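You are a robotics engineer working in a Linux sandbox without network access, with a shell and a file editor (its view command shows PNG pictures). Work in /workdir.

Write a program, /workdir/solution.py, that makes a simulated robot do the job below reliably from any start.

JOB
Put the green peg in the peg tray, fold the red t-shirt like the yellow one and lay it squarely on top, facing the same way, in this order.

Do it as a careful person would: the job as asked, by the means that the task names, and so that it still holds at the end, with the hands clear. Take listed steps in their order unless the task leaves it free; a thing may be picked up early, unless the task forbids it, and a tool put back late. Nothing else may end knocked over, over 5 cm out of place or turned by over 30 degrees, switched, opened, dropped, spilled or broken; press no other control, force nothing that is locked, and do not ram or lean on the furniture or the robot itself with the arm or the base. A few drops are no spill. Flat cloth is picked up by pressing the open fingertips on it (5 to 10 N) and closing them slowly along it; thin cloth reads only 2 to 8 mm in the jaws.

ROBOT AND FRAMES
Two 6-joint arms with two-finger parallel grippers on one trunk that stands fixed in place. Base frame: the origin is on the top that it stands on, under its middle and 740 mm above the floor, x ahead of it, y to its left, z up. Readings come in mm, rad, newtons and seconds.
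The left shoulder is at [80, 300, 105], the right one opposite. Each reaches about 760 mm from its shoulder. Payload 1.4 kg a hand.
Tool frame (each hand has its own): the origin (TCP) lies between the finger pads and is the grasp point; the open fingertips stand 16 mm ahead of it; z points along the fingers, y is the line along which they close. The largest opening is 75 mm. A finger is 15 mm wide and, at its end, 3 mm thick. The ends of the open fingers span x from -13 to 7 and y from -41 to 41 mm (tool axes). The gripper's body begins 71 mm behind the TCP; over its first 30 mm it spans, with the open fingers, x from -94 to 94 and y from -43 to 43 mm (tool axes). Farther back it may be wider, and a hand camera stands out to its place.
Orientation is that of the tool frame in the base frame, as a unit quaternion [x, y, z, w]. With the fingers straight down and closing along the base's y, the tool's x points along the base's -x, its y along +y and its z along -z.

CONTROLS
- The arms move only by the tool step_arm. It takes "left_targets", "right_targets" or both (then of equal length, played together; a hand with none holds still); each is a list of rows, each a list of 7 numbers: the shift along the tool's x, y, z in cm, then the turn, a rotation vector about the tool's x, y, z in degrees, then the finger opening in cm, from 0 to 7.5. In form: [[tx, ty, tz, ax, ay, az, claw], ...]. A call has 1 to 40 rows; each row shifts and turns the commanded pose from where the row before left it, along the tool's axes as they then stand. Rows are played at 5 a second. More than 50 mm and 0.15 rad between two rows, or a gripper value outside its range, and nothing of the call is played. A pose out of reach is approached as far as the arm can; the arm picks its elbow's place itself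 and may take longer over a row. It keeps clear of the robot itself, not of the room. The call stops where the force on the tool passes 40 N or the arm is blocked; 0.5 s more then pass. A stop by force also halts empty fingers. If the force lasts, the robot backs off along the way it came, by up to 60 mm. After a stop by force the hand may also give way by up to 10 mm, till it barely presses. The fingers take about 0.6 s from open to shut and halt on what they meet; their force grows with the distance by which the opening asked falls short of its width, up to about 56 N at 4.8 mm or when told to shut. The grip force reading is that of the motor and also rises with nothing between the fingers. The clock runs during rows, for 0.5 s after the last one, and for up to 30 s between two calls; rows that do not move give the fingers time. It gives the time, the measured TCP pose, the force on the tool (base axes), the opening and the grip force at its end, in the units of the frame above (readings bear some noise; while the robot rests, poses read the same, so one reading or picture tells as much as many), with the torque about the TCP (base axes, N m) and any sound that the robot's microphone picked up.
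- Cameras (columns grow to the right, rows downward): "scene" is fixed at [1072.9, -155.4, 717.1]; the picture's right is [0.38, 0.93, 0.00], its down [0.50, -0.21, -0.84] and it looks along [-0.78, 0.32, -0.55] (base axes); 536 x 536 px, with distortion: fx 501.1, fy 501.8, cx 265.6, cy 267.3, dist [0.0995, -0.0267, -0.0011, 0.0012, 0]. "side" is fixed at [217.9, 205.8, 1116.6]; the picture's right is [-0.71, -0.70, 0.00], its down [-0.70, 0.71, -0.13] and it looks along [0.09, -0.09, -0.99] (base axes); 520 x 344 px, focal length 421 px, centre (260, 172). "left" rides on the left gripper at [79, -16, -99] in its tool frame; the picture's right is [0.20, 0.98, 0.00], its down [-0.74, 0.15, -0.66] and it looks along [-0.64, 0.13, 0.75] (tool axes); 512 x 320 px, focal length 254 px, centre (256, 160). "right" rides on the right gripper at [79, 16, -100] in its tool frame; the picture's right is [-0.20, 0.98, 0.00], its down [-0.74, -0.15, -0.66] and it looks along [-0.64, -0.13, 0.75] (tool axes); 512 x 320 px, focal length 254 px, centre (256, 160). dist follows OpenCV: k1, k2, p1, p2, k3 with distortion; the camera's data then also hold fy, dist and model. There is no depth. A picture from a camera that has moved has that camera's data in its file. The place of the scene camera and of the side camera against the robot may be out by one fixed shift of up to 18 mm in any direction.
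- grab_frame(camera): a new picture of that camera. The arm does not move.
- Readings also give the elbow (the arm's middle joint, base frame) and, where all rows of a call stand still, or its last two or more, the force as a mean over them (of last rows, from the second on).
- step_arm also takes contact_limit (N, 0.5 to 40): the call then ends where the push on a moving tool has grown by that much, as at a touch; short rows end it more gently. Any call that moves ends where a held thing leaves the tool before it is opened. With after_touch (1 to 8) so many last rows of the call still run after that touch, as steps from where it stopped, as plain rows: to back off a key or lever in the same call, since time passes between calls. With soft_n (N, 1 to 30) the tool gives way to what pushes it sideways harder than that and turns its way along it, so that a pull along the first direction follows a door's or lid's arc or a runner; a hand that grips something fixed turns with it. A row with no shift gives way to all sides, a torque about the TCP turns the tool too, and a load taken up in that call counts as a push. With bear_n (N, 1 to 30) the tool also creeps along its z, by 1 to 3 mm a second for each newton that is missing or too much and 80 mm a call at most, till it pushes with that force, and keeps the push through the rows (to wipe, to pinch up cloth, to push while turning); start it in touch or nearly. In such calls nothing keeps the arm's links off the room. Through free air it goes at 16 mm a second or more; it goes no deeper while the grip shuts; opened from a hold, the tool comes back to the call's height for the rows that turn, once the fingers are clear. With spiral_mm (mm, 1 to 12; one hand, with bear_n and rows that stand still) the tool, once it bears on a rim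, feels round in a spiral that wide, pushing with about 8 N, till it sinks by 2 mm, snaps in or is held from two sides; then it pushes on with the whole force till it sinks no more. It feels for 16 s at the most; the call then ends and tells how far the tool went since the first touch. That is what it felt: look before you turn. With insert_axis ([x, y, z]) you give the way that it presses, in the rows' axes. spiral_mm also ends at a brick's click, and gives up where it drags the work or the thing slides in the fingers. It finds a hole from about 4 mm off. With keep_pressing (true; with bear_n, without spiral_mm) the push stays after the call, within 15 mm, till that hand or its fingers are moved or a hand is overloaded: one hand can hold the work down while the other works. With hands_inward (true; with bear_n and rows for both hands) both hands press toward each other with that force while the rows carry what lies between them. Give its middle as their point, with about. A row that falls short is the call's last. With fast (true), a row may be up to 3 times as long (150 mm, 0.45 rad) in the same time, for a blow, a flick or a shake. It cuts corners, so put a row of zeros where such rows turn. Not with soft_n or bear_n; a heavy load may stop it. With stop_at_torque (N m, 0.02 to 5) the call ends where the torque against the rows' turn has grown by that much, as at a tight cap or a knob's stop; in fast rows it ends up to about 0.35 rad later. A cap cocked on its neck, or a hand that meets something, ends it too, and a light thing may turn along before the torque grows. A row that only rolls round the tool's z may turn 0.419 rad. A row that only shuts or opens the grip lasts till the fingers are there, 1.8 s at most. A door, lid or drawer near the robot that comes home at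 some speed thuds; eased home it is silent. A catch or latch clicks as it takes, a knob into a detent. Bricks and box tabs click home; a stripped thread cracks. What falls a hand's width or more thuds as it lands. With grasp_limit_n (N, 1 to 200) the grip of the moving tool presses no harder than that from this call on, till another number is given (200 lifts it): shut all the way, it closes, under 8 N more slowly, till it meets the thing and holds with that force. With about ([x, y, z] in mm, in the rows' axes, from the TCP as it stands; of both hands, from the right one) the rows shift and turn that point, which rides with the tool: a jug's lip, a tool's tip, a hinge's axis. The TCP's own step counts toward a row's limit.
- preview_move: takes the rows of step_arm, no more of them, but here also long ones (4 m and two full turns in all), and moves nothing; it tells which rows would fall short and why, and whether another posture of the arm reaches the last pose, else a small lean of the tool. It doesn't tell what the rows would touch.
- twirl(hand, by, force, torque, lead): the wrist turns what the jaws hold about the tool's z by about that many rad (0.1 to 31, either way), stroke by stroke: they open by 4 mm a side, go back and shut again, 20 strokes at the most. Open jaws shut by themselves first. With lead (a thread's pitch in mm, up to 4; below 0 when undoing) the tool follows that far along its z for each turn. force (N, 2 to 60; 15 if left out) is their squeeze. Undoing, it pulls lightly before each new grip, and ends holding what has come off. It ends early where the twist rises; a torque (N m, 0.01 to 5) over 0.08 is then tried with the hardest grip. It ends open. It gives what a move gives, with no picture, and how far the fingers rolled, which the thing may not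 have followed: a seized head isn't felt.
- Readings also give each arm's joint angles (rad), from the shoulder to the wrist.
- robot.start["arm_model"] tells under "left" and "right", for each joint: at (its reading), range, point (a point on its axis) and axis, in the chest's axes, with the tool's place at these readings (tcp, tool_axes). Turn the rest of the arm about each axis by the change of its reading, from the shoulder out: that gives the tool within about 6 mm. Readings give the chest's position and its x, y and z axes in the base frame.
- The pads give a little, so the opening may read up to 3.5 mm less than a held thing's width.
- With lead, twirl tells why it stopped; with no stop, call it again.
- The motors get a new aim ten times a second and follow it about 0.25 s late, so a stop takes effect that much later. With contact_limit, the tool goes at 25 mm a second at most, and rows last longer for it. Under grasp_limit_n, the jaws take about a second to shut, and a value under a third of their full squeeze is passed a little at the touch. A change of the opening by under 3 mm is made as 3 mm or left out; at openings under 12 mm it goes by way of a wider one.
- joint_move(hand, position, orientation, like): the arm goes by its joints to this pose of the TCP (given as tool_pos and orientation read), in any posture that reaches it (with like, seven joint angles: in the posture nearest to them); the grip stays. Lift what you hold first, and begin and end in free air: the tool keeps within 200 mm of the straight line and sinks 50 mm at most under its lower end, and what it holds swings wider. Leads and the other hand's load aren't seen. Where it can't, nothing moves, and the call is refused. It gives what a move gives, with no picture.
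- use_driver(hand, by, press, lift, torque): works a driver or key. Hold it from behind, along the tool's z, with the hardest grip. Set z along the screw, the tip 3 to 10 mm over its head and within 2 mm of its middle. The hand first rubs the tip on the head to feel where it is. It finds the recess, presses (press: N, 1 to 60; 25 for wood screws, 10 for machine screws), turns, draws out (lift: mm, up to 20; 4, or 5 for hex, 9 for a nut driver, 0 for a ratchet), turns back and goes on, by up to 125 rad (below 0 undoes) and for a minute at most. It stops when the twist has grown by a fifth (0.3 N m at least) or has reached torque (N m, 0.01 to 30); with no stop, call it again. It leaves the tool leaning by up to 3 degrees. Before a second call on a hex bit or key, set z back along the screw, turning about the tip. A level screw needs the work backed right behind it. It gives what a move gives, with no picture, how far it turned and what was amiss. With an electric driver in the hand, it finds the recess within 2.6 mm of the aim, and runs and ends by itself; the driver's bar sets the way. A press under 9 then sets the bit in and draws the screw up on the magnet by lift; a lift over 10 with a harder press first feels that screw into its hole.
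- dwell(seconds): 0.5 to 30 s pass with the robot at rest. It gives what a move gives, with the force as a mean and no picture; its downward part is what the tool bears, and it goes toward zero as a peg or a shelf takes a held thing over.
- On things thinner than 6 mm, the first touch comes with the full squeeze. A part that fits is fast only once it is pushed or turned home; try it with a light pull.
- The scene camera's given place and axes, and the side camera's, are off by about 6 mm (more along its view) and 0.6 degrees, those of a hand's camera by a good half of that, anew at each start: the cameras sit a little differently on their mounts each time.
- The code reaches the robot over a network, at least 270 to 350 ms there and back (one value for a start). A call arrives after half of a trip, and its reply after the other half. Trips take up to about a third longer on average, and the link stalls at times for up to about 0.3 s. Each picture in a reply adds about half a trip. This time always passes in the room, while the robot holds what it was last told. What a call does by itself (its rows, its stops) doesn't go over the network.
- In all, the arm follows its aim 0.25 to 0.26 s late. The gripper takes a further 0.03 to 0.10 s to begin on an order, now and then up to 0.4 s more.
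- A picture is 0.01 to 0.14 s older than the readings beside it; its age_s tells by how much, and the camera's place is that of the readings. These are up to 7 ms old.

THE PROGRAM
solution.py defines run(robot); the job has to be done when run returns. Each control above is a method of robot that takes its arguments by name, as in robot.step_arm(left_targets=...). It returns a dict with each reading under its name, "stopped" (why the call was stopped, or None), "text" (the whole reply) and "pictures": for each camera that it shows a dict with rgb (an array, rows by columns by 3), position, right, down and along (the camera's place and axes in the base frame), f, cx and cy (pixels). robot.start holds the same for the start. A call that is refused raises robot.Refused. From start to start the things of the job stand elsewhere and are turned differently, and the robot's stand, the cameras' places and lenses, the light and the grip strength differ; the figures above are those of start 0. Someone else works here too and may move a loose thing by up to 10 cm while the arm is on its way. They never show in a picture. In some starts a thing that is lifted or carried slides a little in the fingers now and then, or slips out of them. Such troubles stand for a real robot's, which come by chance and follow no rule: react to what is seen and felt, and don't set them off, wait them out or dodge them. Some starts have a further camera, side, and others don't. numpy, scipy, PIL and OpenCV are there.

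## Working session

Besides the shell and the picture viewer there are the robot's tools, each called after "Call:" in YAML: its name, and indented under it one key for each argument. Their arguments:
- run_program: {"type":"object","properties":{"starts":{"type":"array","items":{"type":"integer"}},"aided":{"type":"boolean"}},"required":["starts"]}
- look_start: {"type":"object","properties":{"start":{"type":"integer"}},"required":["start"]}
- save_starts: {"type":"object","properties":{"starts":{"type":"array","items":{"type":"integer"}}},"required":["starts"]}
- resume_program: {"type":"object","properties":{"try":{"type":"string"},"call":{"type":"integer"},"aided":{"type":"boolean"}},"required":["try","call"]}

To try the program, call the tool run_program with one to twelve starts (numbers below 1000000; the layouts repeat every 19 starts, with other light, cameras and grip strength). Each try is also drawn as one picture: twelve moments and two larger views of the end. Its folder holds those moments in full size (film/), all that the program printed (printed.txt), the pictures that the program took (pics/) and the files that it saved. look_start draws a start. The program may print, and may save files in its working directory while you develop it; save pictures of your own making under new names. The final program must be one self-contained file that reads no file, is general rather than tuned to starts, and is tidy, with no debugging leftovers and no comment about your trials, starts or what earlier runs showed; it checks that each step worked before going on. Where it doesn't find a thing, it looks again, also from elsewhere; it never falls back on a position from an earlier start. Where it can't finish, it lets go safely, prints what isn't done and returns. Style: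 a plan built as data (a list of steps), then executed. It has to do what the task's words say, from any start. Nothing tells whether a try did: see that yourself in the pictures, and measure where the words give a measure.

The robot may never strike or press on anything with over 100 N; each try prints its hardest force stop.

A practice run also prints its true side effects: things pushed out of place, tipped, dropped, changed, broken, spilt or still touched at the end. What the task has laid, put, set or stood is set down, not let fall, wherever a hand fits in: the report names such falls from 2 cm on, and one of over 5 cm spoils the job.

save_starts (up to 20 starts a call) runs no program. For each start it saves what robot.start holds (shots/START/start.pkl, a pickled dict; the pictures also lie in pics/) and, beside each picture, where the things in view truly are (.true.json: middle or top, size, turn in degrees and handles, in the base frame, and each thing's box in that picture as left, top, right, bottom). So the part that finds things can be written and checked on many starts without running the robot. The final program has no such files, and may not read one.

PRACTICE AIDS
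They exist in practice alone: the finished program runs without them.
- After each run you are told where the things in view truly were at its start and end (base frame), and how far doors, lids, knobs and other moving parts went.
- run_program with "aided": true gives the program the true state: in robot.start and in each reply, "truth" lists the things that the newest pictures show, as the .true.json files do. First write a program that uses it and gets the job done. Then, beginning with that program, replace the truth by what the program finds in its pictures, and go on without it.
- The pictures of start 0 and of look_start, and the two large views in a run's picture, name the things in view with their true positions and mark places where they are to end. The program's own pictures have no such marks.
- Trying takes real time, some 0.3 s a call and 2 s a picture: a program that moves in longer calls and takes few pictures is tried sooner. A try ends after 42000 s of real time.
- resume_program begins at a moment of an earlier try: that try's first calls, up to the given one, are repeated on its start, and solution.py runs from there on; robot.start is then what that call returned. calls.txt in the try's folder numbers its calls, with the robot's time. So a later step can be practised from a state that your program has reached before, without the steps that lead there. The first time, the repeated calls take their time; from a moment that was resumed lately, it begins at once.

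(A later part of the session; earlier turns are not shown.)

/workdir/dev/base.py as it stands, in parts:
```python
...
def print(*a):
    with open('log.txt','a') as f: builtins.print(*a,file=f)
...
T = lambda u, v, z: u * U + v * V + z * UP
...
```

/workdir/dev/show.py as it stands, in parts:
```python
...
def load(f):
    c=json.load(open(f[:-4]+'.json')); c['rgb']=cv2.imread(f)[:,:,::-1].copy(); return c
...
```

View /workdir/dev/o.png

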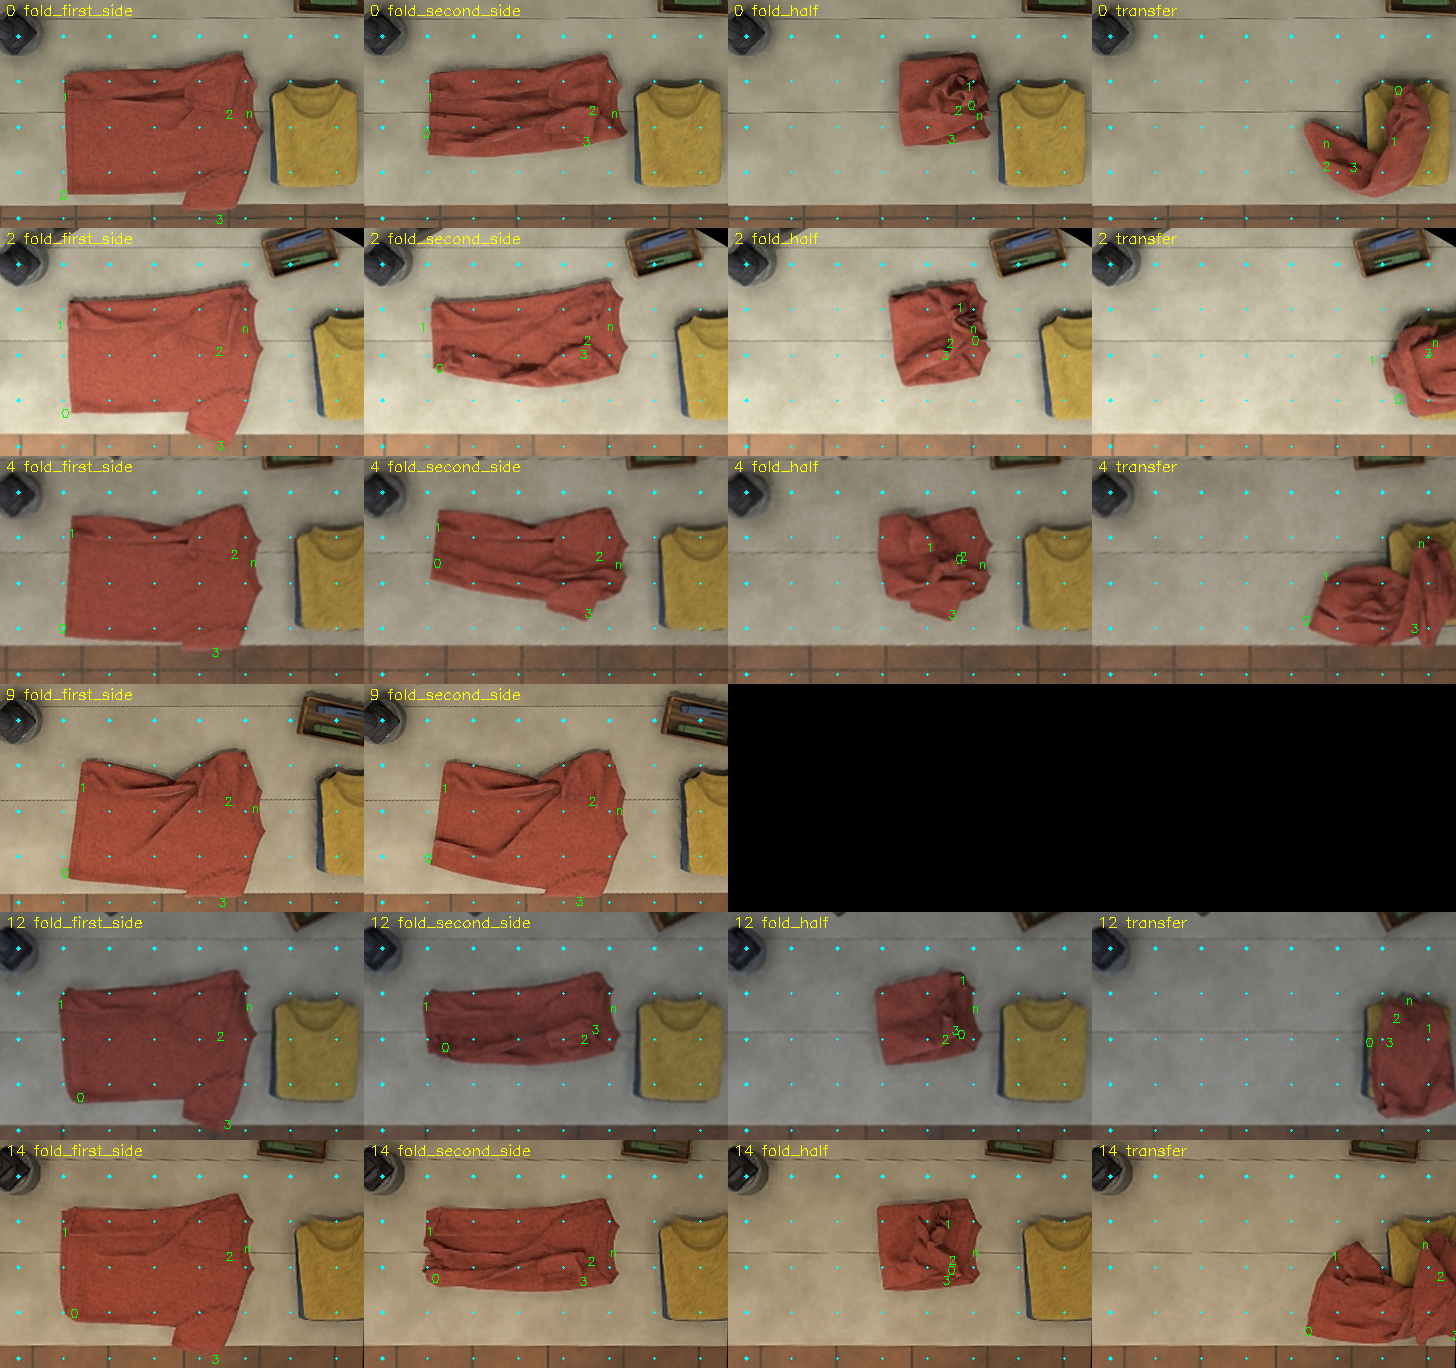

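```bash
cd /workdir; python3 dev/last.py 012 open_heap res=1.45 u0=-20 u1=540 v0=-470 v1=20 cols=4; grep -h "packet" runs/012_start*/log.txt | cut -c1-150; grep -h -A12 "== fold_in_half" runs/012_start0/log.txt | cut -c1-220
```

```text
   packet 255.54959782051415 Box(centre=array([ 297.3, -214. ,    0. ]), angle=1.229150975299373, size=(271.13726806640625, 258.1077880859375)) fold [
   packet 226.55625305318506 Box(centre=array([ 261. , -194.3,    0. ]), angle=1.3618425771384075, size=(265.98773193359375, 233.1199493408203)) fold 
   packet 231.1480816525945 Box(centre=array([ 281.8, -230.1,    0. ]), angle=-1.423541461561359, size=(260.006103515625, 232.6453857421875)) fold [ 1
   packet 216.54019488840345 Box(centre=array([ 279.2, -203.2,    0. ]), angle=0.15803128000551592, size=(218.41664123535156, 207.3542022705078)) fold
   packet 225.30415004196314 Box(centre=array([ 237., -264.,    0.]), angle=-1.5707963267948966, size=(240.0, 226.0)) fold [ 124.7 -264.6    0. ] pile
   packet 219.856477315721 Box(centre=array([ 260.3, -211.6,    0. ]), angle=0.23489893078631363, size=(224.08572387695312, 187.16506958007812)) fold 
   packet 213.60295731473877 Box(centre=array([ 288.7, -229.9,    0. ]), angle=1.4511640679932833, size=(235.46063232421875, 216.4650115966797)) fold 
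   packet 266.4654303342376 Box(centre=array([ 277.7, -229.6,    0. ]), angle=0.6246277889212726, size=(267.5235900878906, 198.79222106933594)) fold [
   packet 231.62201136686673 Box(centre=array([ 258.6, -184.5,    0. ]), angle=-1.4151180161914931, size=(301.4456481933594, 232.880615234375)) fold [
   packet 238.88865603748505 Box(centre=array([ 282., -264.,    0.]), angle=0.0, size=(243.99996948242188, 207.99996948242188)) fold [ 165.1 -249.9   
   packet 218.65351455269496 Box(centre=array([ 296.5, -194.4,    0. ]), angle=1.4910793932533366, size=(277.8369140625, 219.1536102294922)) fold [ 18
   packet 213.1654369512474 Box(centre=array([ 285.7, -265.8,    0. ]), angle=-0.18961414013644262, size=(219.57481384277344, 200.63613891601562)) fol
== fold_in_half 0 call 47
   pinch {'left': (array([ 293.5, -159. ,    6. ]), 2), 'right': (array([ 297.2, -299.1,    6. ]), 2)}
   STANCE fold_in_half left [ 293.5 -159.     6. ] tilt 45 off 4 slant -0.3
   STANCE fold_in_half right [ 297.2 -299.1    6. ] tilt 25 off 27 slant 0.3
[125.8s real 1676] fold_in_half rows 19  
     left at [ 294.8 -154.5   40.9] err [-2.4  6.5 -7.1] jerr [-0.1  0.4  0.1  1.6 -0.3  0.5] tilt 47 open 38.8 F [0.6 0.9 2.7]
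     right at [ 298.1 -288.    46.4] err [-3.2  5.1 -1.6] jerr [ 0.7  0.5 -0.6  1.4 -0.1  0.2] tilt 25 open 38.8 F [5.  4.8 1.3]
   miss left [ 293.5 -159.     6. ] -> [ 2.3 -1.7  0. ]
   miss right [ 297.2 -299.1    6. ] -> [ 6.3 -8.   0. ]
[128.7s real 1709] fold_in_half rows 4  
     left at [ 299.9 -164.    36.3] err [ 4.1 -3.3  0.3] jerr [ 0.2  0.3  0.3 -1.6  0.8 -0.3] tilt 46 open 38.8 F [-3.5  3.5 -1. ]
     right at [ 305.7 -307.5   33.6] err [ 2.1 -0.5 -2.4] jerr [ 0.  -0.1  0.8 -1.4 -0.1 -0.5] tilt 26 open 38.8 F [-2.9 -1.8  1. ]
[129.9s real 1726] fold_in_half rows 2  
```

View /workdir/dev/o.png

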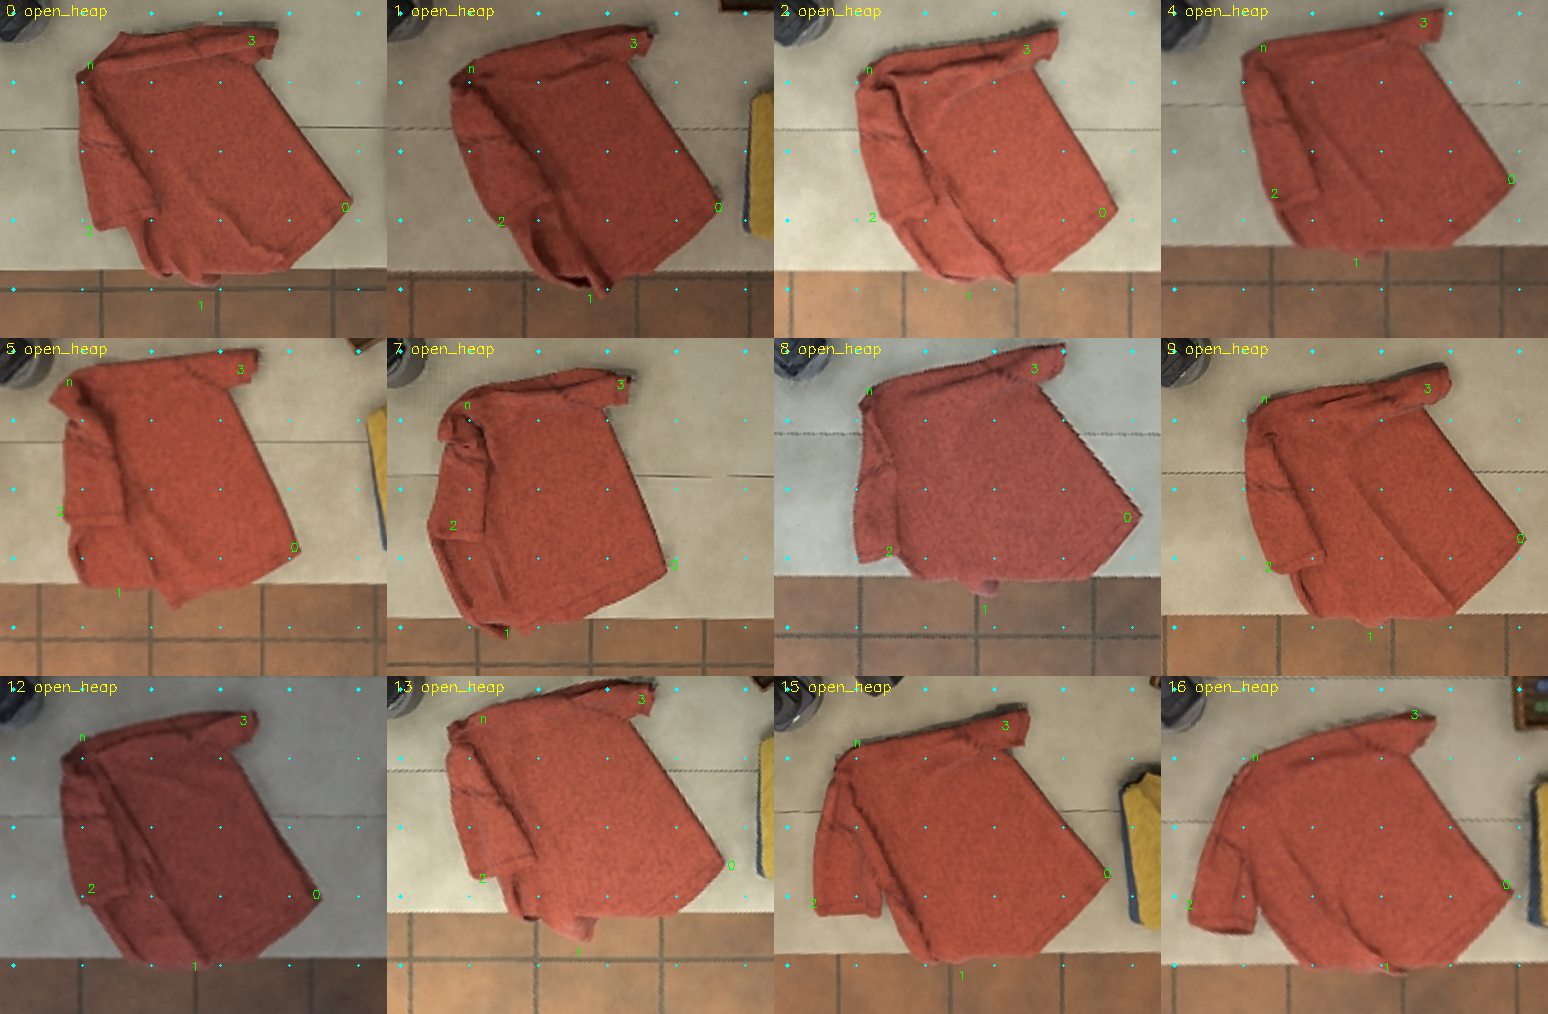

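```bash
cd /workdir
python3 - <<'E'
import json
for t in json.load(open('shots/0/pics/000_side.true.json'))['things']: print(t)
E
grep -h "seam" runs/012_start*/log.txt | cut -c1-200; grep -h -B1 -A3 "seam" runs/012_start0/log.txt | cut -c1-200; grep -h -B4 "seam" runs/012_start{0,2,5,8,12,15}/log.txt | grep " at " | cut -c1-60
```

```text
{'name': 'green peg', 'centre': [252.0, -82.0, 8.0], 'size': [102.0, 18.0, 16.0], 'yaw': 65.0, 'tilt': 0, 'foot_top_z': [0.0, 16.0], 'box': [305, 134, 342, 153]}
{'name': 'peg tray', 'top': [421.0, 533.0, 5.0], 'size': [140.0, 75.0], 'yaw': 42.0}
{'name': 'red t-shirt', 'centre': [318.0, 105.0, 26.0], 'corners': [[410.0, 146.0, 31.0], [272.0, 231.0, 7.0], [238.0, 23.0, 8.0], [401.0, 22.0, 5.0]], 'top_z': 73.0, 'own_corners': [[306.0, 119.0, 1.0], [310.0, 52.0, 1.0], [313.0, 10.0, 5.0], [293.0, 200.0, 1.0]], 'lies_open': 0.24, 'neck': [266.0, 2.0, 1.0], 'box': [220, 133, 302, 223]}
{'name': 'folded yellow t-shirt', 'centre': [606.0, 292.0, 31.0], 'size': [189.0, 229.0, 21.0], 'yaw': 46.0, 'tilt': 0, 'foot_top_z': [21.0, 42.0], 'box': [93, 108, 161, 193]}
{'name': 'folded blue t-shirt', 'centre': [605.0, 289.0, 10.0], 'size': [189.0, 229.0, 21.0], 'yaw': 43.0, 'tilt': 0, 'foot_top_z': [-2.0, 22.0], 'box': [107, 108, 165, 157]}
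{'name': 'peg tray', 'centre': [421.0, 533.0, 15.0], 'size': [150.0, 85.0, 30.0], 'yaw': 42.0, 'tilt': 0, 'foot_top_z': [0.0, 30.0], 'box': [78, 249, 143, 286]}
{'name': 'blue peg', 'centre': [410.0, 552.0, 13.0], 'size': [102.0, 18.0, 16.0], 'yaw': 45.0, 'tilt': 0, 'foot_top_z': [5.0, 21.0], 'box': [88, 272, 129, 280]}
   seam [ 156.4 -226.5    0. ] 5 {'right': array([ 127.3, -337.7,    0. ]), 'left': array([ 476.6, -314.5,    0. ])} edge -379.0
   seam [ 215.5 -169.8    0. ] -2 {'right': array([  99.6, -271.4,    0. ]), 'left': array([ 452.8, -296.3,    0. ])} edge -385.0
   seam [ 195.5 -197.5    0. ] 7 {'right': array([ 125.2, -315. ,    0. ]), 'left': array([ 473.6, -281.2,    0. ])} edge -383.0
   seam [ 206.9 -205.1    0. ] 17 {'right': array([ 110.9, -340.4,    0. ]), 'left': array([ 473.9, -238.7,    0. ])} edge -337.0
   seam [ 147.4 -226.2    0. ] 0 {'right': array([  52.3, -333.8,    0. ]), 'left': array([ 416.4, -342.2,    0. ])} edge -385.0
   seam [ 201.7 -219.1    0. ] 11 {'right': array([  90.8, -348.2,    0. ]), 'left': array([ 457.3, -290.1,    0. ])} edge -381.0
   seam [ 256.1 -195.6    0. ] -2 {'right': array([ 123.1, -297. ,    0. ]), 'left': array([ 476.1, -320.5,    0. ])} edge -391.0
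   seam [ 238.2 -217.1    0. ] 23 {'right': array([ 115.2, -368.4,    0. ]), 'left': array([ 472.9, -232.8,    0. ])} edge -343.0
   seam [ 137.1 -156.9    0. ] 11 {'right': array([  92. , -273.9,    0. ]), 'left': array([ 458.5, -215.1,    0. ])} edge -325.0
   seam [ 246.4 -245.5    0. ] 21 {'right': array([ 131.1, -391.1,    0. ]), 'left': array([ 473.1, -277.2,    0. ])} edge -385.0
   seam [ 196.9 -156.     0. ] 0 {'right': array([ 125.1, -263.2,    0. ]), 'left': array([ 477. , -273.1,    0. ])} edge -333.0
   seam [ 201.2 -246.6    0. ] 4 {'right': array([ 107.6, -362.1,    0. ]), 'left': array([ 477.4, -343.9,    0. ])} edge -399.0
   truth [[129, -228, 2], [124, -73, 141], [443, -91, 24], [441, -278, 13]] neck [491, -52, 61] open 0.53 top 158.0 
   seam [ 156.4 -226.5    0. ] 5 {'right': array([ 127.3, -337.7,    0. ]), 'left': array([ 476.6, -314.5,    0. ])} edge -379.0
[112.9s real 1595] fold_sides rows 13  
     right at [ 125.4 -333.9   14. ] err [-6.  -2.1 -2. ] jerr [-0.2  0.3  0.3  0.6 -1.2  0.3] tilt 30 open 2.0 F [-6.9 -0.5 -0.1]
     left at [ 477.1 -316.4   16. ] err [-3.3  0.2  0. ] jerr [-0.2  0.5 -1.   1.1 -0.2 -0. ] tilt 16 open 4.1 F [-10.1   4.2  -2.3]
     right at [106.  -63.3 139.2] err [-4.2  3.7 -2.8] jerr 
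     left at [457.7 -43.1 145.2] err [-1.1  3.9  3.2] jerr [
     right at [109.6 -60.3 144.1] err [1.5 4.7 2.1] jerr [-0
     left at [457.2 -52.5 152. ] err [ 4.  -5.5 10. ] jerr [
     right at [ 48.  -38.5 144.6] err [-7.4  2.   2.6] jerr 
     left at [432.3   3.3 143.8] err [-2.4  4.3  1.8] jerr [
     right at [118.2 -10.3 141.6] err [ 2.1  4.6 -0.4] jerr 
     left at [462.7  10.  142. ] err [3.4 9.  0. ] jerr [ 1.
     right at [ 93.9 -69.6 140.3] err [-2.4  1.4 -1.7] jerr 
     left at [454.5 -44.9 144.2] err [-0.5  0.1  2.2] jerr [
     right at [ 45.6 -74.5 136.8] err [-2.3 -0.6 -5.2] jerr 
     left at [393.6 -49.5 146.9] err [-1.5 -0.5  4.9] jerr [
```

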